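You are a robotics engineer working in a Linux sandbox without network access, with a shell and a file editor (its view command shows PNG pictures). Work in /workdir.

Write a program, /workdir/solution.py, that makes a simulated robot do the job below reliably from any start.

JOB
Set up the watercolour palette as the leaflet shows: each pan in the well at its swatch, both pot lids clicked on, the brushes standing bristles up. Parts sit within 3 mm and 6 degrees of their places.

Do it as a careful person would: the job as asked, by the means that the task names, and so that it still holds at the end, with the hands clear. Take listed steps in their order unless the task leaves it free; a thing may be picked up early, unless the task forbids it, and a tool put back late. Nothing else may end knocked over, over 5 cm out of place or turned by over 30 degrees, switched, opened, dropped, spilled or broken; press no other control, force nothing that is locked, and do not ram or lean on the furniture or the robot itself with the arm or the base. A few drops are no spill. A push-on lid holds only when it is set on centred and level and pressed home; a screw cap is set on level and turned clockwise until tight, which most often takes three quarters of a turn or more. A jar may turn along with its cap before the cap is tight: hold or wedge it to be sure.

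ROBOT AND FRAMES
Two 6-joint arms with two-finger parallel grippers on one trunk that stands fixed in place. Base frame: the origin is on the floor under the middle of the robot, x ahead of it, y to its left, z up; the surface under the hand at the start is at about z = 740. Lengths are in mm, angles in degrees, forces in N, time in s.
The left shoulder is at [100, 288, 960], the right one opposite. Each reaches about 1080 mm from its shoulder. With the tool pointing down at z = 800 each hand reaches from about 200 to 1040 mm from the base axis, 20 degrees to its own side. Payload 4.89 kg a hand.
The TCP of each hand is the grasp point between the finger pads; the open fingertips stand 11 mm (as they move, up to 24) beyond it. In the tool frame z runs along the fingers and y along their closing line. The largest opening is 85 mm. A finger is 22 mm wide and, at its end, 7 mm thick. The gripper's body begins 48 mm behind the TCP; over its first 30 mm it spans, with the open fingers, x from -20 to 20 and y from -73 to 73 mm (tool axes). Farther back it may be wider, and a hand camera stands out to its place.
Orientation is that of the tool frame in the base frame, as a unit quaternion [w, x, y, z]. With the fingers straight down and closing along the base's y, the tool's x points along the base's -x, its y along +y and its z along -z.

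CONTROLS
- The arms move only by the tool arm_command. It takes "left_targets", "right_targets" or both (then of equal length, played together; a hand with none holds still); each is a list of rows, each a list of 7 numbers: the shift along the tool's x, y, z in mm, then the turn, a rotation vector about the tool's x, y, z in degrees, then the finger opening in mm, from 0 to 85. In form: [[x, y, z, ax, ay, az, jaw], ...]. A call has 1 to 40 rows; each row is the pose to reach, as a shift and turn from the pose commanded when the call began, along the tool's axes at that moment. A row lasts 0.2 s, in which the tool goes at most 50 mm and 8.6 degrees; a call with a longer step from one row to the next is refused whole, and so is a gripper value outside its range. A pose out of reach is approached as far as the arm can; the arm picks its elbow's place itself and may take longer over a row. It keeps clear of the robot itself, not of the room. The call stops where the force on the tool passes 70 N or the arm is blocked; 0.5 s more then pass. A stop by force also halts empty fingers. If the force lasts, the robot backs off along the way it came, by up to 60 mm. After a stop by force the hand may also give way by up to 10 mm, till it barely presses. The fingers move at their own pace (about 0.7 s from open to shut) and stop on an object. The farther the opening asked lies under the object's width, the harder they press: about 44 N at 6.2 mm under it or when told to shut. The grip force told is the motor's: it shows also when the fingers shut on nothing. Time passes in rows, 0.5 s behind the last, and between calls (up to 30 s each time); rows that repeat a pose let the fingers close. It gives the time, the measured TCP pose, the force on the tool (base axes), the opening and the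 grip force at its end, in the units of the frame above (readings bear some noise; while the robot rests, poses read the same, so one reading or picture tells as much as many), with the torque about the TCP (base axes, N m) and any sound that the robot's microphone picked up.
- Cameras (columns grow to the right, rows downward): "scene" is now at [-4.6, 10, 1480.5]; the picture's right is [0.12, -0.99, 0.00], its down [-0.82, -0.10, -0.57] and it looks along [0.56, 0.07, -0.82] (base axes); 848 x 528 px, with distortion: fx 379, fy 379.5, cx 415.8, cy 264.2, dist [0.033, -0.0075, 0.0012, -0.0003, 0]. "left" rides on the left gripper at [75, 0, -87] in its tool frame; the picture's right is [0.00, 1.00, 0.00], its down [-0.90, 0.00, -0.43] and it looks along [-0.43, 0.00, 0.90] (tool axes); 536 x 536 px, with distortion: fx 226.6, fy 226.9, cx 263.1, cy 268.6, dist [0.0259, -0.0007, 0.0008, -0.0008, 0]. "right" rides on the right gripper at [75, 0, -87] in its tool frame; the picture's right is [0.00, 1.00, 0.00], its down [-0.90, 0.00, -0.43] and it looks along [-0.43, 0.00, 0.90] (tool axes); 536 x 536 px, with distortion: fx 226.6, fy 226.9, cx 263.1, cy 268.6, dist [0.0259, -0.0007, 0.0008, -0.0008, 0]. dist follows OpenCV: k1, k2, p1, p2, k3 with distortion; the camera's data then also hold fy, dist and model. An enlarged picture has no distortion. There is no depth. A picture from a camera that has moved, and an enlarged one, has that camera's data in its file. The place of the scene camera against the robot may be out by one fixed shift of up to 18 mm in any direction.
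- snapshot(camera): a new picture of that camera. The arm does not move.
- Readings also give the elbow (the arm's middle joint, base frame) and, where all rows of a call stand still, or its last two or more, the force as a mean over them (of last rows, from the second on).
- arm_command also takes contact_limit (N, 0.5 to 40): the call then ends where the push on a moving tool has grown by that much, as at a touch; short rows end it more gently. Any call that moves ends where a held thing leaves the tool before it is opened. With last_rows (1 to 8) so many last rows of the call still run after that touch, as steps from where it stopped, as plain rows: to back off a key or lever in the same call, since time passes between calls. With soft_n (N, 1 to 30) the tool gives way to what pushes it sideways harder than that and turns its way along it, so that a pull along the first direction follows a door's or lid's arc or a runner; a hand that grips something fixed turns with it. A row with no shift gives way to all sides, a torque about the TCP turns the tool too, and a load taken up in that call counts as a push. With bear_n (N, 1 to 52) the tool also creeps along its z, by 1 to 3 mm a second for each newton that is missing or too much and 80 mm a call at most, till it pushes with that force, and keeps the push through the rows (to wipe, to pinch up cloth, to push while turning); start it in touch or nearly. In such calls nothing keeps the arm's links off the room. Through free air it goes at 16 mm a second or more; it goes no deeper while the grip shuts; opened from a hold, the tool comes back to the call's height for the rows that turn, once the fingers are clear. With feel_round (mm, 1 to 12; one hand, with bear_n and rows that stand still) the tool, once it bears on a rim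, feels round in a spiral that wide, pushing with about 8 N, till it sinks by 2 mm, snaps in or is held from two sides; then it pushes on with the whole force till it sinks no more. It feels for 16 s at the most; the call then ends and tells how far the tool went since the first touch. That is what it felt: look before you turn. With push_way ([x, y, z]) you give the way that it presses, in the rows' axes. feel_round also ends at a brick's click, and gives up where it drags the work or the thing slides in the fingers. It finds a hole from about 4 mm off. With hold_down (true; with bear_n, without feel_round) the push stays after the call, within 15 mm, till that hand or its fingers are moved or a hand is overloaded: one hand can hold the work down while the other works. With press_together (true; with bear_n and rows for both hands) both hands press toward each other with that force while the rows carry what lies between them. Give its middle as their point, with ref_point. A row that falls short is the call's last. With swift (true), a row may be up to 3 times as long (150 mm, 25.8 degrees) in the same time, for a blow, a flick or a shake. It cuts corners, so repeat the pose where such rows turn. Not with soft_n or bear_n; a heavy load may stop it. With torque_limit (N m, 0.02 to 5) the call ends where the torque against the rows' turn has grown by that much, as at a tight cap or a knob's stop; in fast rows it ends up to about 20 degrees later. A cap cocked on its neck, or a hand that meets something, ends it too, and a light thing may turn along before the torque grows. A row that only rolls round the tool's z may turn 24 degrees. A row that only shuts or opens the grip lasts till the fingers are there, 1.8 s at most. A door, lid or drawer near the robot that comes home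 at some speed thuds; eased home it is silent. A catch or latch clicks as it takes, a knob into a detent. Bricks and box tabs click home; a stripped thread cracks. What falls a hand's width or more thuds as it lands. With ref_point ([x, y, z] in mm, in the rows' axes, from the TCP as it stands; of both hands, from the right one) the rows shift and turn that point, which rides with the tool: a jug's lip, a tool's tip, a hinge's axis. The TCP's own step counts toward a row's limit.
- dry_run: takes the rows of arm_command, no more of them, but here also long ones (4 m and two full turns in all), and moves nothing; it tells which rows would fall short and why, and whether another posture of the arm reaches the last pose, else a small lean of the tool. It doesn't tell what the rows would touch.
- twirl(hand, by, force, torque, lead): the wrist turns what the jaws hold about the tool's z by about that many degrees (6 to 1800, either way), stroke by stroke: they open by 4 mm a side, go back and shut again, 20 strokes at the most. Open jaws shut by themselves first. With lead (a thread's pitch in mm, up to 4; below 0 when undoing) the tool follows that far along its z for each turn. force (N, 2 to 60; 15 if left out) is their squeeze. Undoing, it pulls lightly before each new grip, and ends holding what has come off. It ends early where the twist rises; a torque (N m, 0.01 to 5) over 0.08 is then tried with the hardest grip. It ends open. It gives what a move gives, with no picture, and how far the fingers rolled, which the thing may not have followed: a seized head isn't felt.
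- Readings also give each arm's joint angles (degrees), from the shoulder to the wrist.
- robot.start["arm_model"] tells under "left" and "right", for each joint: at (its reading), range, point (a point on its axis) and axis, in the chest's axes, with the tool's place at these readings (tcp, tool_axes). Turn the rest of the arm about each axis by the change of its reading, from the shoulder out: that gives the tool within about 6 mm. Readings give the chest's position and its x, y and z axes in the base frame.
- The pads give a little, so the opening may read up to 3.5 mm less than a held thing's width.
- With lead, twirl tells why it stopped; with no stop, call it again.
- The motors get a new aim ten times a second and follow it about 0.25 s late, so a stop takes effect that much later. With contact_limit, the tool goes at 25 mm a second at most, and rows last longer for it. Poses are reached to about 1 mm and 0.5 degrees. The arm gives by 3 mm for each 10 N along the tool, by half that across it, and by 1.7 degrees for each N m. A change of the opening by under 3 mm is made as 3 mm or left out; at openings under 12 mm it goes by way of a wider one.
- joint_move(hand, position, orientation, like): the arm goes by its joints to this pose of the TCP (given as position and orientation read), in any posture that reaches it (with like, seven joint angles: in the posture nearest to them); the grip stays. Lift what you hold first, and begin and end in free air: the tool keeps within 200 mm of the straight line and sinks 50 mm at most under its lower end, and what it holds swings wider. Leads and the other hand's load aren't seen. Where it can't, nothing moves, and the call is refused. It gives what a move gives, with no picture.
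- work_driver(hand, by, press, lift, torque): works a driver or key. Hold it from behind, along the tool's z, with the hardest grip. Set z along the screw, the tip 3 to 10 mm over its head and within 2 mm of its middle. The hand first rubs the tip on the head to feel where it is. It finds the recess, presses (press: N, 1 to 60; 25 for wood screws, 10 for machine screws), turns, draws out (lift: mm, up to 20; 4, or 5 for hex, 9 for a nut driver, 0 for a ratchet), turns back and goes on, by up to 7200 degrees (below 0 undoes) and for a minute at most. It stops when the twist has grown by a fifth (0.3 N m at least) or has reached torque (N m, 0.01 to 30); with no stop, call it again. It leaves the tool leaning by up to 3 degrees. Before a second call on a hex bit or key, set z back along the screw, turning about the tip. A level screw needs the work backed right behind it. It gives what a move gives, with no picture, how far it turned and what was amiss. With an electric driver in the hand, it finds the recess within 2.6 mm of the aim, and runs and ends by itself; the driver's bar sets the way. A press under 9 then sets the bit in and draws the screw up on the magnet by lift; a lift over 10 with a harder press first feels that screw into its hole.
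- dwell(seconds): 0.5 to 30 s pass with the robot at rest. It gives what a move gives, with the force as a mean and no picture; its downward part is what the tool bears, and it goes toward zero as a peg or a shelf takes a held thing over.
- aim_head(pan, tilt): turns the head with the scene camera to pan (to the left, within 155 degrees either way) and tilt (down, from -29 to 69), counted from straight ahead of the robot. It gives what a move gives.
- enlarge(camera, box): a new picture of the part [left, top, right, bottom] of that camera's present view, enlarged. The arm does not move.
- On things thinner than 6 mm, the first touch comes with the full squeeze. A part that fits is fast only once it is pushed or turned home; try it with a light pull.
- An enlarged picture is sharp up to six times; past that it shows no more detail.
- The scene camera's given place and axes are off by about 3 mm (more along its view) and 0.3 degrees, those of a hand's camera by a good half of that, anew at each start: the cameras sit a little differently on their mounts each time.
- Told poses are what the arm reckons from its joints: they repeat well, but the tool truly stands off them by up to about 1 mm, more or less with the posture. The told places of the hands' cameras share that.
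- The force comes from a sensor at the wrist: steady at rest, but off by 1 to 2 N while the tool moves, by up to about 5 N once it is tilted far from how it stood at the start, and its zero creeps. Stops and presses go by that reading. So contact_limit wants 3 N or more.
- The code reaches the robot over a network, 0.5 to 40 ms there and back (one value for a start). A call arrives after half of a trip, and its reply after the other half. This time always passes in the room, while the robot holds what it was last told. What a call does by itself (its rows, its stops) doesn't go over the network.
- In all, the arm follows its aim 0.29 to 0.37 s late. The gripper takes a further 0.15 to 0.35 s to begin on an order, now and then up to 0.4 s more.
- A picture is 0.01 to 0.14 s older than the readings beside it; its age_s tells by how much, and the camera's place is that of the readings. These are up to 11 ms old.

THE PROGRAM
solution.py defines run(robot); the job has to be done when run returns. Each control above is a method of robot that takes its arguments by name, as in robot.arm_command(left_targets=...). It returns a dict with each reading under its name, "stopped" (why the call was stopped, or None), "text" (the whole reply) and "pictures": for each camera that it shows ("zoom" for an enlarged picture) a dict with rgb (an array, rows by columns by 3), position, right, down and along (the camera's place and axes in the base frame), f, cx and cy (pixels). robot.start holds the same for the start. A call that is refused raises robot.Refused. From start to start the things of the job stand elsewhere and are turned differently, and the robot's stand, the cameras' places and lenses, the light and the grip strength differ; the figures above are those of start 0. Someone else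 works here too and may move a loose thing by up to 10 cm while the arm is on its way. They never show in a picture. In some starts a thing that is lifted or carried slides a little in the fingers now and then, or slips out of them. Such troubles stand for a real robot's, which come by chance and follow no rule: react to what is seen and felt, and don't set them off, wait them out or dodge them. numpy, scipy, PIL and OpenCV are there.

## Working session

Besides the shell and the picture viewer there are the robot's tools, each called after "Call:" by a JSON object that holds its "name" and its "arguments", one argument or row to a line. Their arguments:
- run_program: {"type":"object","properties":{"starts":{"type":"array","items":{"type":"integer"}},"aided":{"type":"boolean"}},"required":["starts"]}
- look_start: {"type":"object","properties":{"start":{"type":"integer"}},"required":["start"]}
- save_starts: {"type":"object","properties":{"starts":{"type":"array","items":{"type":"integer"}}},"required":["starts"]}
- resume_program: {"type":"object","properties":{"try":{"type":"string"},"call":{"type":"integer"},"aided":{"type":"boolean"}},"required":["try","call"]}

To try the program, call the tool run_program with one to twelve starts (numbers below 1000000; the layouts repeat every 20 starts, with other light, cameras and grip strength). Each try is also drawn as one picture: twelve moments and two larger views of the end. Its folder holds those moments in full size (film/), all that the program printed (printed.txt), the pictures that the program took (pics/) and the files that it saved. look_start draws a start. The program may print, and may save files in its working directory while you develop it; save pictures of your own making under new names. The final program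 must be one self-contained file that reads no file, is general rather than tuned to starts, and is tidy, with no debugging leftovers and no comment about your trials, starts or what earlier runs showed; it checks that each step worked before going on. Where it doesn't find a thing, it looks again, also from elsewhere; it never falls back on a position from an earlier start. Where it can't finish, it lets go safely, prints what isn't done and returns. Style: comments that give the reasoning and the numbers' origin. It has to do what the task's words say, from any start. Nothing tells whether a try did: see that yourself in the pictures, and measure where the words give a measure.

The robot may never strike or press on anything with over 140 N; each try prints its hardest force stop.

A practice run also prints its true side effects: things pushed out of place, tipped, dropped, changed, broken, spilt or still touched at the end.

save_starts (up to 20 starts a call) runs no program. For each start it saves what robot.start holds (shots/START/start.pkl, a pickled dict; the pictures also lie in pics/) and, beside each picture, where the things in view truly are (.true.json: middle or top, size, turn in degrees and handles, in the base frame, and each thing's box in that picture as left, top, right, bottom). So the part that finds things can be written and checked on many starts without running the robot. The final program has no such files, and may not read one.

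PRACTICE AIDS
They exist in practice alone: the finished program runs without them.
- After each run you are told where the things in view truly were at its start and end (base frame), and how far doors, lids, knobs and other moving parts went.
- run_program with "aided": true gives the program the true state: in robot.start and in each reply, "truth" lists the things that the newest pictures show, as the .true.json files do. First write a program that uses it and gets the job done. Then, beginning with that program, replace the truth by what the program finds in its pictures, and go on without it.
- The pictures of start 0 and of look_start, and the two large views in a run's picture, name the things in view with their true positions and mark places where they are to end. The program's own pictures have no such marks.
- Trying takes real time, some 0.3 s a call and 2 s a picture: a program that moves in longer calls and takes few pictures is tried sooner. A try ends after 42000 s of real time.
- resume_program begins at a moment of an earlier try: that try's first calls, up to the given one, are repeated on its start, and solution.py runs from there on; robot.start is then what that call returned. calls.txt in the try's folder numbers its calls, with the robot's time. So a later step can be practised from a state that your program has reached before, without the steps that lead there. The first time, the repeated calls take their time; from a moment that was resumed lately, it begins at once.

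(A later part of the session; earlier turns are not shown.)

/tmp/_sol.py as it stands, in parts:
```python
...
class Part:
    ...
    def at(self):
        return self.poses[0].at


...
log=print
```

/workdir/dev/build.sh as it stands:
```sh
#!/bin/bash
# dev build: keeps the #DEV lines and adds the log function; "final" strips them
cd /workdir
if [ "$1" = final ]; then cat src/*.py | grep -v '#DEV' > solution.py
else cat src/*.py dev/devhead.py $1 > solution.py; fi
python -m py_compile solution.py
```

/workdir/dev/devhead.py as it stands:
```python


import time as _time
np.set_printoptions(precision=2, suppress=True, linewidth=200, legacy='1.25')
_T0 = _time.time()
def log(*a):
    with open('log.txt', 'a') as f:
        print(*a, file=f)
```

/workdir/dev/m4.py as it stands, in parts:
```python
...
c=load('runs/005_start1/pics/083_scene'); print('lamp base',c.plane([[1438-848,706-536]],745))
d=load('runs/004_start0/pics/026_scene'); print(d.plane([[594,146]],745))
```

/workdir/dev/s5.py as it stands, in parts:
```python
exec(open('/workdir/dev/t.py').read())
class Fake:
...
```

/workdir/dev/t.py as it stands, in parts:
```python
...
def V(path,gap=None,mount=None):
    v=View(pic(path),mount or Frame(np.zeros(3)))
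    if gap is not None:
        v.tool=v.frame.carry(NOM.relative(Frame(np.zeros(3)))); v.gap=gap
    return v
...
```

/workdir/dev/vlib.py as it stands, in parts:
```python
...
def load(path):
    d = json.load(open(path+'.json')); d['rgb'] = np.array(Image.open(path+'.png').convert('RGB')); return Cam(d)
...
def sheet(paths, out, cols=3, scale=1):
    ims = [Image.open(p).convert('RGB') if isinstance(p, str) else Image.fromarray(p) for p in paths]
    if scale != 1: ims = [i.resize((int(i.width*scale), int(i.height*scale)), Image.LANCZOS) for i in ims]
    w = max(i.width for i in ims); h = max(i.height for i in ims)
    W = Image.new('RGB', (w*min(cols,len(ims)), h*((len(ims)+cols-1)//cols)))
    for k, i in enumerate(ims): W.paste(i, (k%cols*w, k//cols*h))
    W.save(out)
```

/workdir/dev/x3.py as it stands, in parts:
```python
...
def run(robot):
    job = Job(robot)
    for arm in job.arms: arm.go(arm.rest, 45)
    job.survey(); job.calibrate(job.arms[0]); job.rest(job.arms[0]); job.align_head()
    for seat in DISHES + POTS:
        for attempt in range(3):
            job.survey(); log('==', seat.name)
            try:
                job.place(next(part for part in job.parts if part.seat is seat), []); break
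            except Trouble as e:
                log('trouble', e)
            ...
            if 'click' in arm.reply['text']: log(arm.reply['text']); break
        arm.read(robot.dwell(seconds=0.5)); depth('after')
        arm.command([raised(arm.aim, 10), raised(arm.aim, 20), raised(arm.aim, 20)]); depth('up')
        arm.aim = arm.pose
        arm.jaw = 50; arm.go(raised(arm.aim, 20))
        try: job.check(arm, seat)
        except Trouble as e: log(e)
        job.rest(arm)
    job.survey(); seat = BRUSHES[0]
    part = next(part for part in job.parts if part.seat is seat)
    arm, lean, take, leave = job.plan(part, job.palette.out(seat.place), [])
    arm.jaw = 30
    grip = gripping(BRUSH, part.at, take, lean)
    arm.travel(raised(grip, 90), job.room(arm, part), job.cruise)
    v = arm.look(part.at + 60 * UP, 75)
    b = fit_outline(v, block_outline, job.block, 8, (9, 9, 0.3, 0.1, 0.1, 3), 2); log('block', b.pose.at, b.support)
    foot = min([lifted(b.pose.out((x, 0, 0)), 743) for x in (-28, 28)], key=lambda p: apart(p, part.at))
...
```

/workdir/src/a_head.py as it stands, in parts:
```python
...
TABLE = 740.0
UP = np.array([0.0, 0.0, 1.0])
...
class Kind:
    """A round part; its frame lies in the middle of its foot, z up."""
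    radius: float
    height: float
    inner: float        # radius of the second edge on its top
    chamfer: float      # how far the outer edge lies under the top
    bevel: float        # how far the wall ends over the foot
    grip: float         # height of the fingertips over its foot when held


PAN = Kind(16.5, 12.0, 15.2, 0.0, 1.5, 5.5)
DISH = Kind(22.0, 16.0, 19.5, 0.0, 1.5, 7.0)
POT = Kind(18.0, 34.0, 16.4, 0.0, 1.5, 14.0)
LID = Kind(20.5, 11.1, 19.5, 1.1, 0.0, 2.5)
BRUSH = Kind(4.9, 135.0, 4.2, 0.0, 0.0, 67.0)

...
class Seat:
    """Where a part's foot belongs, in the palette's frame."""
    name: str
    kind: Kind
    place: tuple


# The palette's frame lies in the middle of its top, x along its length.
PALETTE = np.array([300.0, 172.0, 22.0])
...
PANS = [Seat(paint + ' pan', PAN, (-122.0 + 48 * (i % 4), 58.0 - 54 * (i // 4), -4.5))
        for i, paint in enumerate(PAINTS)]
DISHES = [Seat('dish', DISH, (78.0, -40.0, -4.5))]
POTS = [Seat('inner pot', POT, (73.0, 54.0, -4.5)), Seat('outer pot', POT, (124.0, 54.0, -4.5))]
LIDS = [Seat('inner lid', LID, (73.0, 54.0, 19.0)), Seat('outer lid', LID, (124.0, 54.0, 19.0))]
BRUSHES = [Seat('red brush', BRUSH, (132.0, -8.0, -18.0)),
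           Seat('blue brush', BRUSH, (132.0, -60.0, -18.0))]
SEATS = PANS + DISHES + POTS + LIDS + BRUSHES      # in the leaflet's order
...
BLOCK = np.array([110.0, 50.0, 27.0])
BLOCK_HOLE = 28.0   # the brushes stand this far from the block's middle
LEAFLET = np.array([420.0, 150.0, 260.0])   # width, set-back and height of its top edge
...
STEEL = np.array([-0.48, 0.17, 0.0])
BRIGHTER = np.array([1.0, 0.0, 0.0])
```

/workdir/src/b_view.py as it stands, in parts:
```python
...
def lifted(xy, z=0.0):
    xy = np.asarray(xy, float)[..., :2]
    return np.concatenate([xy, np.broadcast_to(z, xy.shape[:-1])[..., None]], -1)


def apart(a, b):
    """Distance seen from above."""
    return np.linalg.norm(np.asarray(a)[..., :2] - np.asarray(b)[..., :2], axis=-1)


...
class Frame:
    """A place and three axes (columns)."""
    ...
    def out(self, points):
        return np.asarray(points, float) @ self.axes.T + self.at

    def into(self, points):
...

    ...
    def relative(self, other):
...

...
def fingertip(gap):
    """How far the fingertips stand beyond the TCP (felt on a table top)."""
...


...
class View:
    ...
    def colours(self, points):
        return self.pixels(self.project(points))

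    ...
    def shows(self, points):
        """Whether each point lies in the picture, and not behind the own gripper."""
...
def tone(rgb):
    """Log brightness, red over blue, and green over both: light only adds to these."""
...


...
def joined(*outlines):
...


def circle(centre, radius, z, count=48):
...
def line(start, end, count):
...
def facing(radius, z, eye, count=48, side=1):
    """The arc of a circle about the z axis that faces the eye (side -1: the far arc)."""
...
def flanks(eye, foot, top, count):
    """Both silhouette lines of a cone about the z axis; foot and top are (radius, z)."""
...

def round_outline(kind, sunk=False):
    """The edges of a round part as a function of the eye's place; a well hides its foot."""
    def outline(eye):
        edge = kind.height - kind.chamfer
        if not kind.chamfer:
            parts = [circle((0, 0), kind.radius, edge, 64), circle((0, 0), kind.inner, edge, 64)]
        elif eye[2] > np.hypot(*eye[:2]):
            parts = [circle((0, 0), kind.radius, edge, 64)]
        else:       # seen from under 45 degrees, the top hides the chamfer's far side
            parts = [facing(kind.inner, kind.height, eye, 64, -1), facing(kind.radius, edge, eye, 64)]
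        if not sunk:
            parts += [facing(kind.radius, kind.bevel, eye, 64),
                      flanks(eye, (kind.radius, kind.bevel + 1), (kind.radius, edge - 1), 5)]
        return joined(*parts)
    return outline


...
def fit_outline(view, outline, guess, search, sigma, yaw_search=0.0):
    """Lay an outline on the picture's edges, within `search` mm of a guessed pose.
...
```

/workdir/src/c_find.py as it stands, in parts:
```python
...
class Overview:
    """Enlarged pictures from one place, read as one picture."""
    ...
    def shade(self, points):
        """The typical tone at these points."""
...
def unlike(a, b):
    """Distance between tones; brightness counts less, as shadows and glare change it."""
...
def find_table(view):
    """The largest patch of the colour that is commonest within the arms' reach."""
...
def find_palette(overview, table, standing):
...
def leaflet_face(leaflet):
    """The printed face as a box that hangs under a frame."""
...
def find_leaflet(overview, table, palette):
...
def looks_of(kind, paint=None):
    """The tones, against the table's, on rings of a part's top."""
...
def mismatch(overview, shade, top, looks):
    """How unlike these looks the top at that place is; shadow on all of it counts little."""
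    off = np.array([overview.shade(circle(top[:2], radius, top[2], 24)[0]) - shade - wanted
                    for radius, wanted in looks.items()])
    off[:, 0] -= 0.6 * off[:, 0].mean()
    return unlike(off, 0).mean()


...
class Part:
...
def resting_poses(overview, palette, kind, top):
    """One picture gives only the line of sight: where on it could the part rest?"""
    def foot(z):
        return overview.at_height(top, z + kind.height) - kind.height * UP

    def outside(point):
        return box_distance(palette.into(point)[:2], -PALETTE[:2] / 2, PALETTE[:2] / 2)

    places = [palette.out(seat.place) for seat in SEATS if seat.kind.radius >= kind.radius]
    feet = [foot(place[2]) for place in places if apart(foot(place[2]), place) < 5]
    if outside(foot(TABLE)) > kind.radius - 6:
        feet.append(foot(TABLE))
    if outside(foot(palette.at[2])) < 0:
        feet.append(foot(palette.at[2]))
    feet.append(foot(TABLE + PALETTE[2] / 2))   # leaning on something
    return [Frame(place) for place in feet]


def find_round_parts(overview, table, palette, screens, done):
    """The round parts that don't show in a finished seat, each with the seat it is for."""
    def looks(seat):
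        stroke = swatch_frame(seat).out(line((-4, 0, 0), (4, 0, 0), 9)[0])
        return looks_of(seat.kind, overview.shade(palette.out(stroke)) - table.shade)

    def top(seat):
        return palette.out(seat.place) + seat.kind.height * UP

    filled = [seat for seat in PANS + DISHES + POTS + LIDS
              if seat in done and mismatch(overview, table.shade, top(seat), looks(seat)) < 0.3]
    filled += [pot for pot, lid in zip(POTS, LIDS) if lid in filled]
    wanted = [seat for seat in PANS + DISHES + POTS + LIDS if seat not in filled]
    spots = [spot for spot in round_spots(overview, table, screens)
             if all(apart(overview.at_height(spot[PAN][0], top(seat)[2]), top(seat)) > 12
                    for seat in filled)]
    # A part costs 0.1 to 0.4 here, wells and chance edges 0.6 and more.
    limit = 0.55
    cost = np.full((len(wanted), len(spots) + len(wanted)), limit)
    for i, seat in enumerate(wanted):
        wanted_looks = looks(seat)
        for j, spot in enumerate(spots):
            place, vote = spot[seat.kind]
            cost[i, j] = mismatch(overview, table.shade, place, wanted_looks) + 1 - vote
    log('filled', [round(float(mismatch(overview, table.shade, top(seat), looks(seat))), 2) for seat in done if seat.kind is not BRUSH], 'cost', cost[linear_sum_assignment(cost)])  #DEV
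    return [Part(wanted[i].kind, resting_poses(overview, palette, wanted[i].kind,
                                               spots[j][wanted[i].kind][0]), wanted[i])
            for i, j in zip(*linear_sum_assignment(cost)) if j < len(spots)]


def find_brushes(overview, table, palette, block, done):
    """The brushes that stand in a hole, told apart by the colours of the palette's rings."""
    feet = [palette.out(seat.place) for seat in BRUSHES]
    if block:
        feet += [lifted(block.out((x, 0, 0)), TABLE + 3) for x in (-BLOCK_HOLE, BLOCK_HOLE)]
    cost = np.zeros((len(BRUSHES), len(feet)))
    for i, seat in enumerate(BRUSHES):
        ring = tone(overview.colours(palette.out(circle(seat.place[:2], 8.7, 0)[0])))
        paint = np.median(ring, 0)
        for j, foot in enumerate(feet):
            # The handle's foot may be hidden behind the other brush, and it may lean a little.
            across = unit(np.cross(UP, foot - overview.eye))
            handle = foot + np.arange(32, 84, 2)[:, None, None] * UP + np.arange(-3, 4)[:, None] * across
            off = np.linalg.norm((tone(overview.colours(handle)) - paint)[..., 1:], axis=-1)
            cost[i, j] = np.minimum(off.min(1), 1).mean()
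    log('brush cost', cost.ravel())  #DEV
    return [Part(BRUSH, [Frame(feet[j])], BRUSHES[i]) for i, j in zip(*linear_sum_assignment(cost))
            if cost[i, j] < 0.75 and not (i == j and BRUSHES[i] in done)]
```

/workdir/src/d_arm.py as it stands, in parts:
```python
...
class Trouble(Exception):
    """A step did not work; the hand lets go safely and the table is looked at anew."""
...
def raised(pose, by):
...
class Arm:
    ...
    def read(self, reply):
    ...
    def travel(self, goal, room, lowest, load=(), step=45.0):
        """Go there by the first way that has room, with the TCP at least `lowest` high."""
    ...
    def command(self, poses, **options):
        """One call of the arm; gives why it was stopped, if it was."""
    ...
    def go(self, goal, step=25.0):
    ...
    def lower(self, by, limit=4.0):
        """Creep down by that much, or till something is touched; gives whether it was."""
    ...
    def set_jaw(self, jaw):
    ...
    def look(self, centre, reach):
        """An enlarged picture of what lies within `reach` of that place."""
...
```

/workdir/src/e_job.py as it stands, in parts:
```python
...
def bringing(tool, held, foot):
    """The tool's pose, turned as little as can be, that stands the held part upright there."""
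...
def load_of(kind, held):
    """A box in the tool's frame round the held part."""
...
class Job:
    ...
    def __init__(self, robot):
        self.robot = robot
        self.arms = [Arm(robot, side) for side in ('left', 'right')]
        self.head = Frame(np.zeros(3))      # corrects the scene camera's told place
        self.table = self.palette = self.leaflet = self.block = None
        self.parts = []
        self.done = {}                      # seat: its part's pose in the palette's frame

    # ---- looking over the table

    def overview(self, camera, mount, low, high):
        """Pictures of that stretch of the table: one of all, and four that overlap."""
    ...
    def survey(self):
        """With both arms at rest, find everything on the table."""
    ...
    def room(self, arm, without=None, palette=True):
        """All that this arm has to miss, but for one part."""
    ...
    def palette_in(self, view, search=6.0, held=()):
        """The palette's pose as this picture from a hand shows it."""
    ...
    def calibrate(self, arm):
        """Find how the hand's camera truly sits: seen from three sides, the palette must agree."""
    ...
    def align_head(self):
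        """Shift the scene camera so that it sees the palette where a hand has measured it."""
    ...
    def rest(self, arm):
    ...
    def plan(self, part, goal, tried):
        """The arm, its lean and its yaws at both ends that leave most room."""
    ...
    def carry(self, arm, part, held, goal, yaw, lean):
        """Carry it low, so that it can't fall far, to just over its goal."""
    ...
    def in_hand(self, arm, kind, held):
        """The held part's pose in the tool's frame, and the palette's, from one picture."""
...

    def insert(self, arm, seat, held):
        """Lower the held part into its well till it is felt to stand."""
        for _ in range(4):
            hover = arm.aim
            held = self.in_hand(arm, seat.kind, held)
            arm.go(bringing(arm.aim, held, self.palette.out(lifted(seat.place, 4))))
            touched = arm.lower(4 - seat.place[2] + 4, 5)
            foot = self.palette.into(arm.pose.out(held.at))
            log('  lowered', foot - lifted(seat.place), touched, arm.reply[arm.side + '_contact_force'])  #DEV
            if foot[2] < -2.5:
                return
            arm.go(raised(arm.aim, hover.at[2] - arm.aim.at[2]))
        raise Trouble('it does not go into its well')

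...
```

View /workdir/v/a.png

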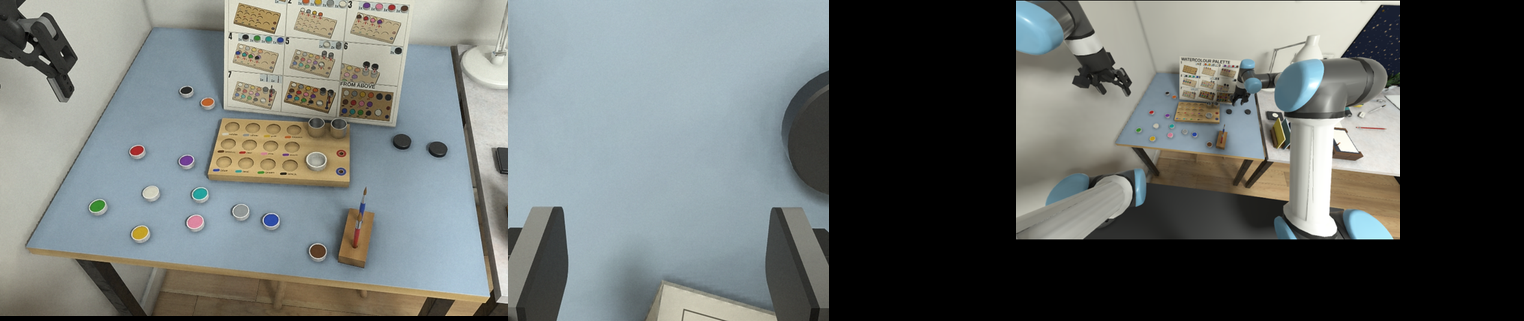

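```bash
cd /workdir && python - <<'E'
p='/workdir/src/e_job.py'
s=open(p).read()
i=s.index("    def insert(self")
s=s[:i]+'''    def home(self, seat):
        """The seat's place in the palette's frame; a lid's follows its pot's play in the well."""
        place = np.array(seat.place)
        if seat in LIDS and POTS[LIDS.index(seat)] in self.done:
            place[:2] = self.done[POTS[LIDS.index(seat)]].at[:2]
        return place

    def insert(self, arm, seat, held):
        """Lower the held part into its well, or over its pot, till it is felt to stand."""
        depth = seat.kind.depth
        for _ in range(4):
            hover, home = arm.aim, self.home(seat)
            held = self.in_hand(arm, seat.kind, held)
            arm.go(bringing(arm.aim, held, self.palette.out(home + (depth + 4) * UP)))
            touched = arm.lower(depth + 8, 5)
            foot = self.palette.into(arm.pose.out(held.at))
            log('  lowered', foot - home, touched, arm.reply[arm.side + '_contact_force'])  #DEV
            if foot[2] - home[2] < 0.45 * depth:
                return
            arm.go(raised(arm.aim, hover.at[2] - arm.aim.at[2]))
        raise Trouble('it does not go into its place')

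    def let_go(self, arm, kind):
        arm.set_jaw(arm.gap + 2 * self.LEAVE + 1)
        self.carried = None
        arm.go(raised(arm.aim, kind.height - kind.grip + 30), 12)

    def measure(self, arm, seat):
        """The part's pose in the palette's frame, if it sits straight at its seat."""
        kind, home = seat.kind, self.home(seat)
        view = arm.look(self.palette.out(home + kind.height / 2 * UP), 85)
        self.palette = self.palette_in(view, held=[(home, kind.radius, home[2] + kind.height)])
        fit = fit_outline(view, round_outline(kind, kind is not LID), self.palette.carry(Frame(home)),
                          4, (5, 5, 4, 5, 5, 0.1))
        pose = self.palette.relative(fit.pose)
        log('  check', pose.at - home, np.round([pose.tilt, fit.support, fit.count], 2))  #DEV
        if fit.support < 0.45 or apart(pose.at, home) > 1.5 or pose.tilt > 4:
            raise Trouble('it does not sit right')
        return pose

    def press(self, arm, seat):
        """Press the lid home with shut fingertips; held by its wall it would slide through them."""
        lid = self.measure(arm, seat)
        top = self.palette.out(lid.at + LID.height * UP)
        # Leaning fingertips meet it with their lower edge.
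        edge = np.array([-11 * np.clip(arm.aim.axes[2, 0] / 0.08, -1, 1), 0, fingertip(0)])
        arm.jaw = 0
        arm.command([arm.aim] * 4)
        above = Frame(top + 5 * UP - arm.aim.axes @ edge, arm.aim.axes)
        arm.go(above)
        arm.lower(10)
        def depth(tag): log('  ', tag, self.palette.into(arm.pose.out(edge)) - self.home(seat) - LID.height * UP, arm.reply[arm.side + '_contact_force'], arm.gap, {k: v for k, v in arm.reply.items() if k not in self.robot.start and 'force' not in k and 'allow' not in k})  #DEV
        depth('touch')  #DEV
        for force in (10, 20, 30, 40, 50):
            arm.command([arm.aim] * 8, bear_n=force, push_way=(-UP @ arm.aim.axes).tolist())
            depth(force)  #DEV
            if 'click' in arm.reply['text']:
                log(arm.reply['text'])  #DEV
                break
        arm.command([raised(arm.aim, 10), raised(arm.aim, 20), raised(arm.aim, 20)])
        depth('up')  #DEV
        arm.aim = arm.pose
        arm.jaw = 2 * (LID.radius + self.TAKE)
        arm.go(raised(above, 35), 8)

    def place(self, part):
        seat = part.seat
        goal = self.palette.out(seat.place)
        arm, lean, take, leave = self.plan(part, goal, self.tried[seat])
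        self.tried[seat].append(take)
        if arm.mount is None:
            self.calibrate(arm)
        held = self.take(arm, part, take, lean)
        self.carried = arm, part, held
        self.carry(arm, part, held, goal, leave, lean)
        self.insert(arm, seat, held)
        self.parts.remove(part)
        self.let_go(arm, seat.kind)
        if seat.kind is LID:
            self.press(arm, seat)
        self.done[seat] = self.measure(arm, seat)

    # ---- the whole job

    def recover(self):
        """Set down what is still held, and take the arms back to rest."""
        if self.carried:
            arm, part, held = self.carried
            if arm.gap > arm.jaw + 2.5:
                arm.travel(bringing(arm.aim, held, part.at + 25 * UP), self.room(arm, part),
                           arm.aim.at[2], load_of(part.kind, held), step=30.0)
                arm.lower(40)
                self.let_go(arm, part.kind)
            self.carried = None
        for arm in self.arms:
            if np.linalg.norm(arm.aim.at - arm.rest.at) > 5:
                self.rest(arm)

    def next_part(self):
        """The part for the first seat that is still open."""
        for part in self.parts:
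            if apart(part.at, self.palette.out(part.seat.place)) > 25:
                self.done.pop(part.seat, None)
        for seat in DEV_SEATS:
            if seat not in self.done and len(self.tried[seat]) < 6:
                return next((part for part in self.parts if part.seat is seat), None)

    def run(self):
        for arm in self.arms:
            arm.go(arm.rest, 45)
        self.survey()
        self.calibrate(self.arms[0])
        self.rest(self.arms[0])
        self.align_head()
        for _ in range(len(SEATS) + 20):
            try:
                self.survey()
                part = self.next_part()
                if part is None:
                    break
                log('==', part.seat.name, self.arms[0].reply['clock'], round(_time.time() - _T0))  #DEV
                self.place(part)
            except Trouble as trouble:
                print('%s: %s' % (part.seat.name, trouble))
                log('TROUBLE', trouble)  #DEV
            self.recover()


def run(robot):
    Job(robot).run()
'''
s=s.replace('''        self.done = {}                      # seat: its part's pose in the palette's frame
''','''        self.done = {}                      # seat: its part's pose in the palette's frame
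        self.tried = {seat: [] for seat in SEATS}   # the yaws from which its part was tried
        self.carried = None
''')
open(p,'w').write(s)
p='/workdir/src/a_head.py'
s=open(p).read()
s=s.replace('''    grip: float         # height of the fingertips over its foot when held
''','''    grip: float         # height of the fingertips over its foot when held
    depth: float        # how far it sinks into its well, or over its pot
''')
s=s.replace("1.5, 5.5)","1.5, 5.5, 4.5)").replace("1.5, 7.0)","1.5, 7.0, 4.5)").replace("1.5, 14.0)","1.5, 14.0, 4.5)").replace("0.0, 2.5)","0.0, 2.5, 9.0)").replace("0.0, 67.0)","0.0, 67.0, 18.0)").replace("54.0, 19.0)","54.0, 20.5)")
open(p,'w').write(s)
p='/workdir/dev/x3.py'
s=open(p).read()
i=s.index("    for arm in job.arms: arm.go"); j=s.index("    job.survey(); seat = BRUSHES[0]")
s="DEV_SEATS = POTS + LIDS\n"+s[:i]+"    job.run()\n"+s[j:]
open(p,'w').write(s)
E
dev/build.sh dev/x3.py
```

```text
(no output)
```

Call:
{"name": "run_program", "arguments": {
  "starts": [2]
}}

```text
start 2: the program ran to its end; ended at 363 s after 260 calls; force stops 0; side effects: paint brush red is still touched; picture: runs/012_start2/film.png
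truly, at the start (base frame, mm): wooden palette middle [664.0, 122.0, 751.0], turned -87.0 degrees; deep white pan middle [518.0, 378.0, 746.0], turned -155.0 degrees; deep silver pan middle [493.0, 182.0, 746.0], turned -134.0 degrees; deep gold pan middle [420.0, 365.0, 746.0], turned -52.0 degrees; deep copper pan middle [805.0, 330.0, 746.0], turned -95.0 degrees; deep bronze pan middle [420.0, 19.0, 746.0], turned -24.0 degrees; deep red pan middle [628.0, 447.0, 746.0], turned -82.0 degrees; deep pink pan middle [457.0, 266.0, 746.0], turned -38.0 degrees; deep purple pan middle [612.0, 328.0, 746.0], turned -167.0 degrees; deep blue pan middle [478.0, 118.0, 746.0], turned 155.0 degrees; deep teal pan middle [526.0, 275.0, 746.0], turned 47.0 degrees; deep green pan middle [471.0, 474.0, 746.0], turned 28.0 degrees; deep black pan middle [843.0, 395.0, 746.0], turned -3.0 degrees; steel water pot middle [649.0, -73.0, 757.0], turned -84.0 degrees; steel water pot middle [558.0, -117.0, 757.0], turned -24.0 degrees; mixing dish middle [469.0, -138.0, 748.0], turned -84.0 degrees
truly, at the end (base frame, mm): wooden palette middle [664.0, 122.0, 751.0], turned -87.0 degrees; deep white pan middle [518.0, 378.0, 746.0], turned -155.0 degrees; deep silver pan middle [493.0, 182.0, 746.0], turned -134.0 degrees; deep gold pan middle [420.0, 365.0, 746.0], turned -52.0 degrees; deep copper pan middle [805.0, 330.0, 746.0], turned -95.0 degrees; deep bronze pan middle [420.0, 19.0, 746.0], turned -24.0 degrees; deep red pan middle [628.0, 447.0, 746.0], turned -82.0 degrees; deep pink pan middle [457.0, 266.0, 746.0], turned -38.0 degrees; deep purple pan middle [612.0, 328.0, 746.0], turned -167.0 degrees; deep blue pan middle [478.0, 118.0, 746.0], turned 155.0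 degrees; deep teal pan middle [526.0, 275.0, 746.0], turned 47.0 degrees; deep green pan middle [471.0, 474.0, 746.0], turned 28.0 degrees; deep black pan middle [843.0, 395.0, 746.0], turned -3.0 degrees; steel water pot middle [724.0, 0.0, 774.0], turned -80.0 degrees; steel water pot middle [722.0, 52.0, 774.0], turned -16.0 degrees; mixing dish middle [469.0, -138.0, 748.0], turned -84.0 degrees
inner lid: it is no longer where it was seen
inner lid: the left arm fell short
inner lid: it does not go into its place
inner lid: it does not go into its place
inner lid: it does not go into its place
inner lid: it does not go into its place
```

```bash
cd /workdir; sed -n '/== inner lid/,$p' runs/012_start2/log.txt | grep -v -e '^survey' -e '^brush cost' -e '^filled' -e route -e palette | cut -c1-600; ls runs/012_start2/pics | grep png | tail -12 | tr '\n' ' '
```

```text
== inner lid 18.9 78
plan right [ 0. 18. 44.] free [24.3  5.6] from [ 730.89 -146.18  740.  ] to [722.67  51.86 782.5 ]
  located [ 719.2  -136.79  739.99] off [-11.69   9.38  -0.01] [ 0.15  0.09 97.  ]
TROUBLE it is no longer where it was seen
== inner lid 18.9 90
plan left [  0. -37. -37.] free [28.9  5.3] from [650.79 -94.11 740.  ] to [722.7   51.86 782.5 ]
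  located [652.   -94.44 739.66] off [ 1.21 -0.32 -0.34] [ 0.15  0.81 98.  ]
  down [ 0.6   1.04 -0.72] False
  gripped 40.7 21.8 [0.9, -0.8, -0.6]
  held [-0.01  0.02 23.92] moved [-0.18  0.16  0.02] [ 0.53  0.71 76.  ]
  lowered [-0.01  0.55  1.58] True [0.6, 0.1, 0.5]
  check [0.28 0.46 1.22] [ 1.57  0.73 98.  ]
   touch [0.83 0.52 2.69] [0.9, 0.3, 1.0] 0.0 {'stopped in row 5 (left hand)': "the force on the tool changed by as much as was asked; the commanded pose now lies on the row's line, as far along as the tool got"}
   10 [0.84 1.09 2.3 ] [-0.4, -0.1, 9.8] 0.0 {}
   20 [0.79 1.59 2.  ] [-1.0, 0.6, 19.1] 0.0 {}
   30 [0.84 1.02 0.79] [-4.4, 3.1, 29.7] 0.0 {'heard': 'snap'}
   40 [0.77 1.17 0.6 ] [-6.7, 2.8, 41.4] 0.0 {}
   50 [0.77 1.17 0.5 ] [-9.4, 3.6, 51.4] 0.0 {}
   up [0.89 1.01 1.19] [0.0, 1.0, 12.9] 0.0 {}
TROUBLE the left arm fell short
== inner lid 144.1 137
plan right [  0. -73. -76.] free [24.3  5.4] from [ 715.87 -227.28  740.  ] to [723.02  52.03 782.5 ]
  located [ 715.73 -227.57  739.52] off [-0.13 -0.29 -0.48] [ 0.09  0.87 97.  ]
  down [-0.43  0.27  0.01] False
  gripped 40.7 21.7 [0.1, 0.2, 0.8]
  held [-0.27  0.27 24.55] moved [0.26 0.1  0.03] [ 0.47  0.89 80.  ]
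  lowered [-0.16 -0.81 11.6 ] True [0.2, 0.1, 1.9]
  held [-0.09  0.15 24.5 ] moved [-0.16  0.14  0.05] [ 0.26  0.87 75.  ]
  lowered [-0.35 -0.15 11.65] True [0.0, -0.3, 1.3]
  held [-0.22  0.33 24.15] moved [ 0.21 -0.07  0.35] [ 0.27  0.85 80.  ]
  lowered [ 0.27 -0.35 11.92] True [0.0, 0.0, 1.4]
  held [-0.24  0.07 24.46] moved [-0.25 -0.09 -0.31] [ 0.52  0.85 77.  ]
  lowered [ 0.16 -0.19 11.58] True [-0.1, -0.2, 1.0]
TROUBLE it does not go into its place
== inner lid 144.1 184
plan right [  0. 143.  80.] free [22.5  5.5] from [ 716.87 -226.27  740.  ] to [722.85  51.86 782.5 ]
  located [ 716.25 -226.9   739.71] off [-0.62 -0.62 -0.29] [ 0.06  0.84 97.  ]
  down [0.05 0.6  0.12] False
  gripped 40.3 21.5 [0.1, -0.1, 0.6]
  held [ 1.  -0.2 26.6] moved [ 0.09 -0.64 -1.82] [ 1.47  0.67 73.  ]
  lowered [-0.02 -0.92 12.51] True [0.2, 0.0, 0.5]
  held [ 0.53 -0.25 27.12] moved [ 0.14  0.47 -0.51] [ 1.46  0.81 75.  ]
  lowered [ 0.55 -0.35 11.8 ] True [0.3, 0.4, 1.1]
  held [ 0.36 -0.46 27.47] moved [ 0.25  0.14 -0.34] [ 0.3   0.82 79.  ]
  lowered [ 0.22 -0.09 11.6 ] True [0.3, -0.4, 1.7]
  held [ 0.59 -0.31 27.22] moved [-0.18 -0.21  0.24] [ 0.65  0.8  75.  ]
  lowered [-0.17 -0.04 11.73] True [0.4, 0.0, 1.3]
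TROUBLE it does not go into its place
== inner lid 144.1 238
plan right [   0. -109. -112.] free [24.4  5.5] from [ 716.87 -226.27  740.  ] to [722.79  51.85 782.5 ]
  located [ 716.15 -226.37  739.89] off [-0.72 -0.09 -0.11] [ 0.22  0.85 97.  ]
  down [ 0.35  0.07 -0.66] False
  gripped 40.7 23.3 [0.2, -0.2, 0.4]
  held [ 0.09  0.4  24.21] moved [ 0.52  0.24 -0.2 ] [ 0.54  0.83 81.  ]
  lowered [-0.18 -0.06 11.66] True [0.5, -0.1, 1.6]
  held [ 0.25  0.22 24.2 ] moved [-0.1   0.21  0.  ] [ 0.27  0.84 80.  ]
  lowered [-0.31 -0.17 11.75] True [-0.2, 0.0, 1.8]
  held [ 0.3   0.   24.18] moved [-0.18  0.13  0.03] [ 0.23  0.88 75.  ]
  lowered [-0.22  0.18 11.75] True [-0.1, -0.1, 1.8]
  held [ 0.12  0.1  24.05] moved [ 0.02 -0.2   0.13] [ 0.12  0.84 78.  ]
  lowered [ 0.05  0.34 11.93] True [-0.1, 0.1, 0.8]
TROUBLE it does not go into its place
== inner lid 144.1 286
plan right [ 9. 59. 56.] free [13.4  5.5] from [ 715.87 -225.27  740.  ] to [722.81  51.84 782.5 ]
  located [ 715.96 -225.34  739.56] off [ 0.1  -0.06 -0.44] [ 0.1   0.98 96.  ]
  down [-0.42  0.42  0.63] False
  gripped 40.7 22.2 [-0.3, 0.1, 0.8]
  held [-4.61 -0.37 26.6 ] moved [ 0.35 -0.14 -0.26] [ 0.84  0.89 81.  ]
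  lowered [ 0.02 -0.02 10.72] True [0.0, 0.2, 1.6]
  held [-4.25 -0.55 26.3 ] moved [-0.03 -0.37  0.36] [ 0.79  0.91 80.  ]
  lowered [-0.28  0.34 11.45] True [-0.2, 0.4, 1.6]
  held [-4.43 -0.6  26.46] moved [ 0.13  0.11 -0.18] [ 0.69  0.9  79.  ]
  lowered [-0.5   0.36 11.23] True [-0.2, 0.5, 1.3]
  held [-4.29 -0.47 26.62] moved [-0.2  -0.06 -0.14] [ 0.91  0.85 80.  ]
  lowered [ 0.16  0.2  11.38] True [0.0, 0.3, 1.0]
TROUBLE it does not go into its place
plan right [ 0. 12. 18.] free [23.8 78.5] from [431.86 -49.38 743.  ] to [663.98 -10.09 744.  ]
block [457.95 -52.84 766.89] 0.912162184715271
down [430.9 -48.6 833.9] F [-0.3, -0.2, 0.4] None gap 29.9 {'stopped': None}
gripped [430.9 -48.7 833.9] F [0.0, 0.4, 0.4] [0.0, 0.33, 0.34] gap 10.1 {'stopped': None}
lifted [430.5 -48.9 884.1] F [0.1, 0.5, -0.7] None gap 10.1 {'stopped': None}
273_zoom.png 274_zoom.png 275_zoom.png 277_zoom.png 280_zoom.png 283_zoom.png 285_zoom.png 286_zoom.png 288_zoom.png 289_zoom.png 291_zoom.png 292_zoom.png 
```

```bash
cd /workdir && python -c "
import sys; sys.path.insert(0,'dev')
from vlib import *
sheet([f'runs/012_start2/pics/{k}_zoom.png' for k in (277,280,283,285,288,289,291,292)],'v/a.png',cols=4,scale=0.8)"
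```

```text
(no output)
```

View /workdir/v/a.png

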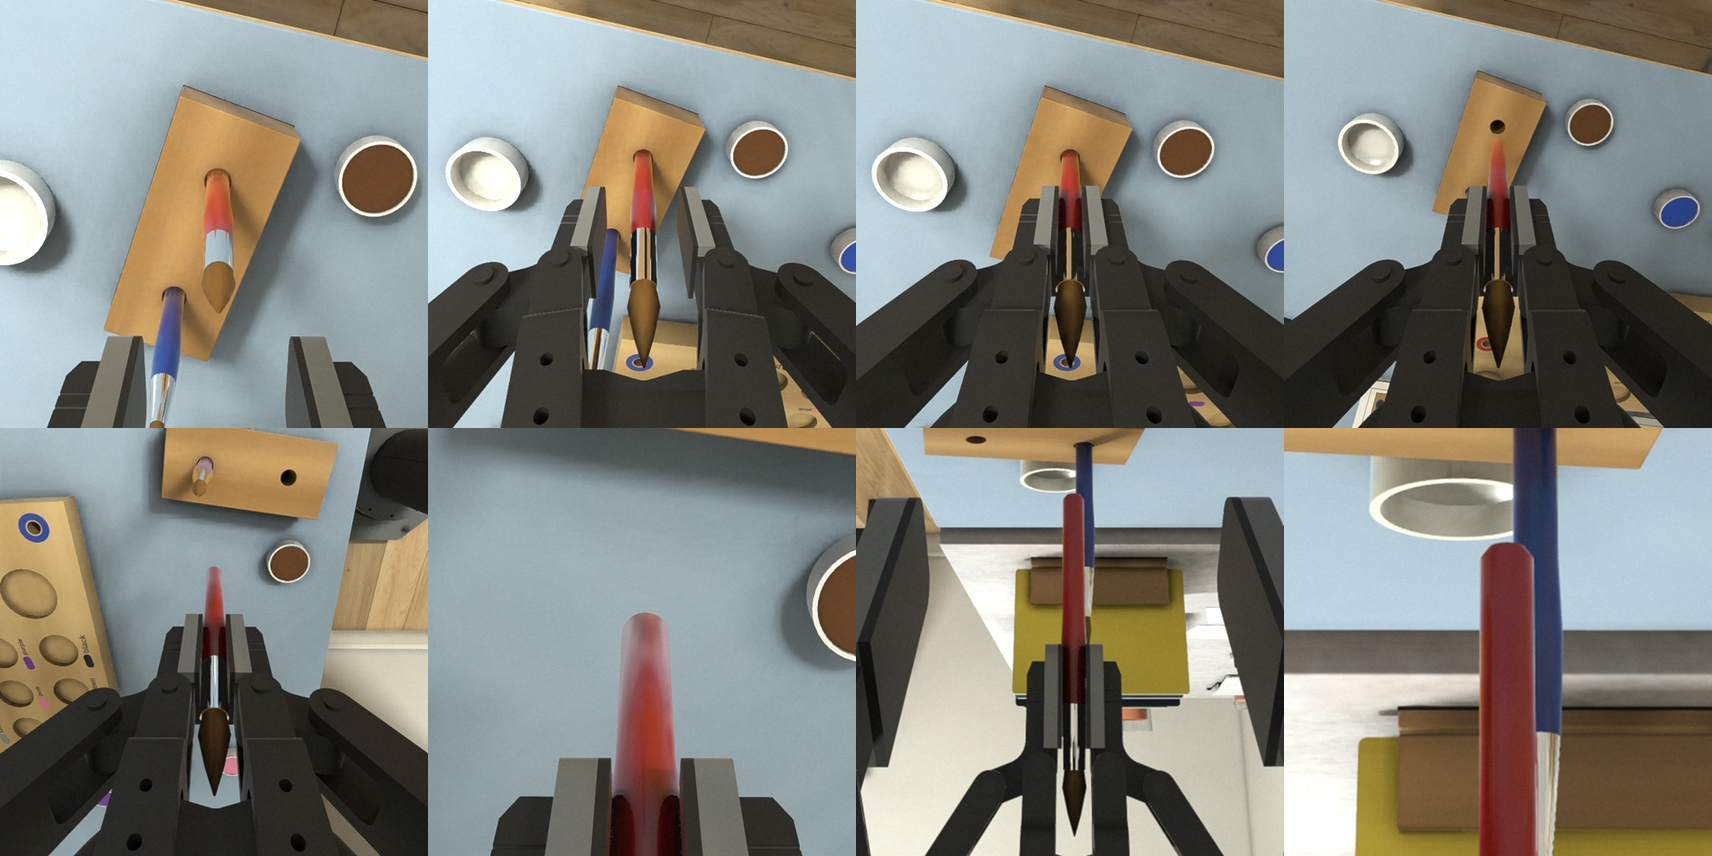

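```bash
cd /workdir && cat > dev/s6.py <<'E'
exec(open('/workdir/dev/t.py').read())
d='runs/012_start2/'
m=pickle.load(open(d+'m.pkl','rb'))
mount=Frame(*m[0][1]); tcp=m[1][2]; print(tcp)
ims=[]
for k in (291,292):
    v=V(d+f'pics/{k}_zoom',None,mount)
    xs=np.arange(-14,14,0.125); zs=np.arange(50,-100,-0.125)
    P=np.stack(np.broadcast_arrays(tcp[0]+xs[None,:],tcp[1],tcp[2]+zs[:,None]),-1)
    im=v.colours(P).astype(np.uint8)
    for z in range(-100,50,5):
        r=int((50-z)*8); cv2.line(im,(0,r),(12 if z%10 else 25,r),(0,255,0)); 
        if z%10==0: cv2.putText(im,str(z),(26,r+4),0,0.4,(0,255,0))
    ims.append(im)
    if k==292 or k==291:
        t=tone(v.colours(P))[...,2]
        for z in (-86,-80,-70,-60,-50,-40,-35,-30,-26):
            row=t[int((50-z)*8)]; w=xs[row<(row.min()+np.median(row))/2]
            print(k,z,round(w.max()-w.min(),2),round((w.max()+w.min())/2,2),end=' | ')
        print()
v=V('runs/004_start0/pics/'+sorted(f for f in __import__('os').listdir('runs/004_start0/pics') if f.endswith('zoom.png'))[0])
sheet([np.rot90(i).copy() for i in ims],'v/a.png',cols=1)
E
python dev/s6.py
```

```text
[479.8  -0.1 900. ]
291 -86 7.62 1.31 | 291 -80 7.62 1.19 | 291 -70 7.38 1.06 | 291 -60 7.88 1.06 | 291 -50 7.88 0.94 | 291 -40 8.25 1.12 | 291 -35 8.5 1.25 | 291 -30 8.88 1.31 | 291 -26 8.88 1.19 | 
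292 -86 7.5 1.38 | 292 -80 8.12 1.31 | 292 -70 7.5 1.38 | 292 -60 7.75 1.38 | 292 -50 7.88 1.19 | 292 -40 8.5 1.25 | 292 -35 8.5 1.25 | 292 -30 8.5 1.25 | 292 -26 8.5 1.25 | 
```

View /workdir/v/a.png

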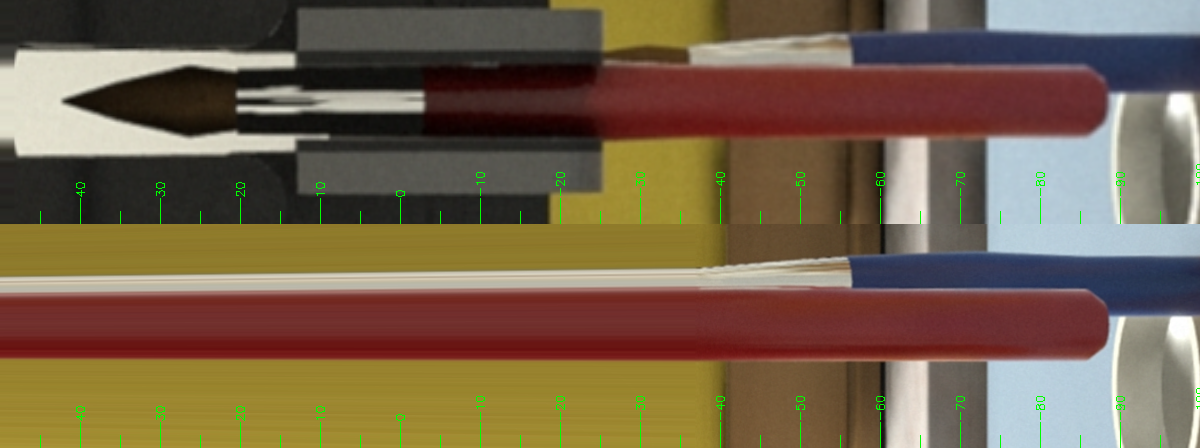

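```bash
cd /workdir && python - <<'E'
p='/workdir/src/a_head.py'
s=open(p).read()
s=s.replace("BRUSH = Kind(4.9, 135.0, 4.2, 0.0, 0.0, 67.0, 18.0)","BRUSH = Kind(5.0, 130.0, 0.0, 0.0, 2.3, 57.0, 18.0)\nHANDLE = [(4.3, 2.3), (4.3, 48.0), (5.0, 66.0), (4.4, 86.0)]    # radius and height, up to the ferrule")
s=s.replace("BLOCK_HOLE = 28.0   # the brushes stand this far from the block's middle","BLOCK_FEET = [(-28.0, 0.0, -20.0), (28.0, 0.0, -20.0)]      # where the brushes stand in it")
s=s.replace("BRIGHTER =","WOOD = np.array([0.18, 0.6, 0.08])\nBRIGHTER =")
open(p,'w').write(s)
p='/workdir/src/b_view.py'
s=open(p).read()
s=s.replace('''def round_outline(kind, sunk=False):
    """The edges of a round part as a function of the eye's place; a well hides its foot."""
    def outline(eye):
''','''def part_outline(kind, sunk=False):
    """A part's edges as a function of the eye's place; a well hides its foot."""
    def handle(eye):
        profile = [(HANDLE[0][0], 26.0)] + HANDLE[1:] if sunk else HANDLE
        return joined(*[flanks(eye, a, b, int(b[1] - a[1]) // 2) for a, b in zip(profile, profile[1:])],
                      *[facing(*end, eye) for end in (HANDLE[-1:] if sunk else (HANDLE[0], HANDLE[-1]))])

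    def outline(eye):
''')
s=s.replace('''        return joined(*parts)
    return outline
''','''        return joined(*parts)
    return handle if kind is BRUSH else outline
''')
open(p,'w').write(s)

p='/workdir/src/c_find.py'
s=open(p).read()
s=s.replace('''    off = np.array([overview.shade(circle(top[:2], radius, top[2], 24)[0]) - shade - wanted
                    for radius, wanted in looks.items()])
    off[:, 0] -= 0.6 * off[:, 0].mean()
    return unlike(off, 0).mean()
''','''    rings = np.array([circle(top[:2], radius, top[2], 24)[0] for radius in looks])
    off = tone(overview.colours(rings)) - shade - np.array(list(looks.values()))[:, None]
    off[..., 0] -= 0.6 * np.median(off[..., 0])
    return np.median(unlike(off, 0), 1).mean()
''')
i=s.index("    filled = [seat for seat"); j=s.index("    wanted = [seat for")
s=s[:i]+'''    def shows(seat):
        """Whether the seat looks more like its part than like what lies under that."""
        own = looks(seat)
        bare = (top(POTS[LIDS.index(seat)]), looks_of(POT)) if seat in LIDS else (
            top(seat), dict.fromkeys(own, WOOD))
        return mismatch(overview, table.shade, top(seat), own) < min(0.25, mismatch(overview, table.shade, *bare))

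    filled = [seat for seat in PANS + DISHES + POTS + LIDS if shows(seat)]
    filled += [pot for pot, lid in zip(POTS, LIDS) if lid in filled and pot not in filled]
'''+s[j:]
s=s.replace('''    log('filled', [round(float(mismatch(overview, table.shade, top(seat), looks(seat))), 2) for seat in done if seat.kind is not BRUSH], 'cost',''','''    log('filled', ''.join('x' if seat in filled else '.' for seat in SEATS), np.array([mismatch(overview, table.shade, top(seat), looks(seat)) for seat in SEATS[:-2]]), 'cost',''')
s=s.replace('''    return [Part(wanted[i].kind, resting_poses(overview, palette, wanted[i].kind,
                                               spots[j][wanted[i].kind][0]), wanted[i])
            for i, j in zip(*linear_sum_assignment(cost)) if j < len(spots)]
''','''    tops = {wanted[i]: spots[j][wanted[i].kind][0]
            for i, j in zip(*linear_sum_assignment(cost)) if j < len(spots)}
    tops.update({seat: top(seat) for seat in filled})
    return [Part(seat, resting_poses(overview, palette, seat.kind, place)) for seat, place in tops.items()]
''')
s=s.replace('''def find_round_parts(overview, table, palette, screens, done):
    """The round parts that don't show in a finished seat, each with the seat it is for."""''','''def find_round_parts(overview, table, palette, screens):
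    """The round parts, each with the seat it is for; a pan's is the swatch of its colour."""''')
s=s.replace('''    kind: Kind
    poses: list         # where its foot may be, the likeliest first
    seat: Seat = None

''','''    seat: Seat          # where it belongs
    poses: list         # where its foot may be, the likeliest first

    @property
    def kind(self):
        return self.seat.kind

''')
s=s.replace('''    places = [palette.out(seat.place) for seat in SEATS if seat.kind.radius >= kind.radius]
''','''    places = [palette.out(seat.place) for seat in SEATS
              if seat.kind is kind or (seat.kind.radius > kind.radius and seat not in LIDS)]
''')
s=s.replace("def find_brushes(overview, table, palette, block, done):","def find_brushes(overview, palette, block):")
s=s.replace("feet += [lifted(block.out((x, 0, 0)), TABLE + 3) for x in (-BLOCK_HOLE, BLOCK_HOLE)]","feet += list(block.out(BLOCK_FEET))")
s=s.replace('''    return [Part(BRUSH, [Frame(feet[j])], BRUSHES[i]) for i, j in zip(*linear_sum_assignment(cost))
            if cost[i, j] < 0.75 and not (i == j and BRUSHES[i] in done)]''','''    return [Part(BRUSHES[i], [Frame(feet[j])]) for i, j in zip(*linear_sum_assignment(cost))
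            if cost[i, j] < 0.6]''')
s=s.replace("np.arange(32, 84, 2)","np.arange(36, 84, 2)")
open(p,'w').write(s)
E
cat > dev/s7.py <<'E'
exec(open('/workdir/dev/t.py').read())
import os,re
def surveys(run):
    fs=sorted(f[:-4] for f in os.listdir(run+'/pics') if f.endswith('.png'))
    fs.sort(key=lambda f:int(f.split('_')[0]))
    return [fs[i:i+6] for i in range(1,len(fs)-5) if fs[i].endswith('scene') and all(f.endswith('zoom') for f in fs[i+1:i+6])]
def load_ov(run,names,head=None):
    vs=[V(f'{run}/pics/{n}',None,head) for n in names]
    return find_table(vs[0]),Overview(vs[1],vs[2:])
if __name__=='__main__':
  for run,idx in (('runs/012_start2',(1,3,5)),('runs/008_start0',(2,)),('runs/011_start2',(4,))):
    S=surveys(run)
    for k in idx:
        tb,ov=load_ov(run,S[k]); p=find_palette(ov,tb,[]).pose
        head=Frame((762-p.at[2])*UP@ov.whole.told.axes)
        tb,ov=load_ov(run,S[k],head); p=find_palette(ov,tb,[]).pose
        l=find_leaflet(ov,tb,p).pose
        parts=find_round_parts(ov,tb,p,[leaflet_face(l)])
        print([(q.seat.name,q.at.round()) for q in parts if q.kind in (POT,LID)])
E
python dev/s7.py | sed 's/array//g'
```

```text
filled ................... [0.46 0.56 0.82 0.66 0.32 0.97 0.54 1.08 1.46 1.64 0.93 0.59 0.48 0.51 0.49 0.26 0.29] cost [0.19 0.16 0.14 0.16 0.13 0.15 0.09 0.13 0.12 0.16 0.15 0.14 0.16 0.15 0.16 0.12 0.13]
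[('inner pot', ([ 555., -104.,  740.])), ('outer pot', ([646., -60., 740.])), ('inner lid', ([ 727., -134.,  740.])), ('outer lid', ([ 712., -214.,  740.]))]
filled .............xx.... [0.46 0.55 0.85 0.65 0.31 0.98 0.55 1.08 1.46 1.64 0.93 0.59 0.48 0.14 0.12 0.15 0.15] cost [0.2  0.17 0.15 0.14 0.13 0.16 0.09 0.13 0.12 0.16 0.17 0.15 0.14 0.13 0.14]
[('inner lid', ([ 726., -134.,  740.])), ('outer lid', ([ 712., -214.,  740.])), ('inner pot', ([718.,  64., 757.])), ('outer pot', ([721.,  13., 758.]))]
filled .............xxx... [0.47 0.55 0.81 0.66 0.32 0.97 0.54 1.07 1.46 1.64 0.94 0.59 0.48 0.21 0.12 0.05 0.14] cost [0.19 0.17 0.14 0.16 0.13 0.15 0.09 0.14 0.12 0.16 0.16 0.15 0.16 0.14]
[('outer lid', ([ 712., -214.,  740.])), ('inner pot', ([719.,  64., 757.])), ('outer pot', ([721.,  14., 757.])), ('inner lid', ([719.,  64., 782.]))]
filled x.................. [0.03 0.54 0.84 0.67 0.34 1.05 0.52 1.09 1.46 1.68 0.96 0.6  0.44 0.55 0.54 0.44 0.46] cost [0.16 0.18 0.14 0.14 0.21 0.08 0.13 0.15 0.18 0.15 0.14 0.14 0.19 0.21 0.13 0.16]
[('inner pot', ([678., -92., 740.])), ('outer pot', ([459.,  -6., 740.])), ('inner lid', ([ 706., -164.,  740.])), ('outer lid', ([ 579., -210.,  740.]))]
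filled ............xx..... [0.47 0.55 0.83 0.64 0.33 0.98 0.54 1.08 1.46 1.61 0.93 0.58 0.05 0.13 0.48 0.16 0.28] cost [0.19 0.17 0.14 0.12 0.13 0.15 0.09 0.12 0.13 0.18 0.16 0.15 0.16 0.13 0.14]
[('outer pot', ([647., -60., 740.])), ('inner lid', ([ 726., -134.,  740.])), ('outer lid', ([ 712., -215.,  740.])), ('inner pot', ([718.,  64., 758.]))]
```

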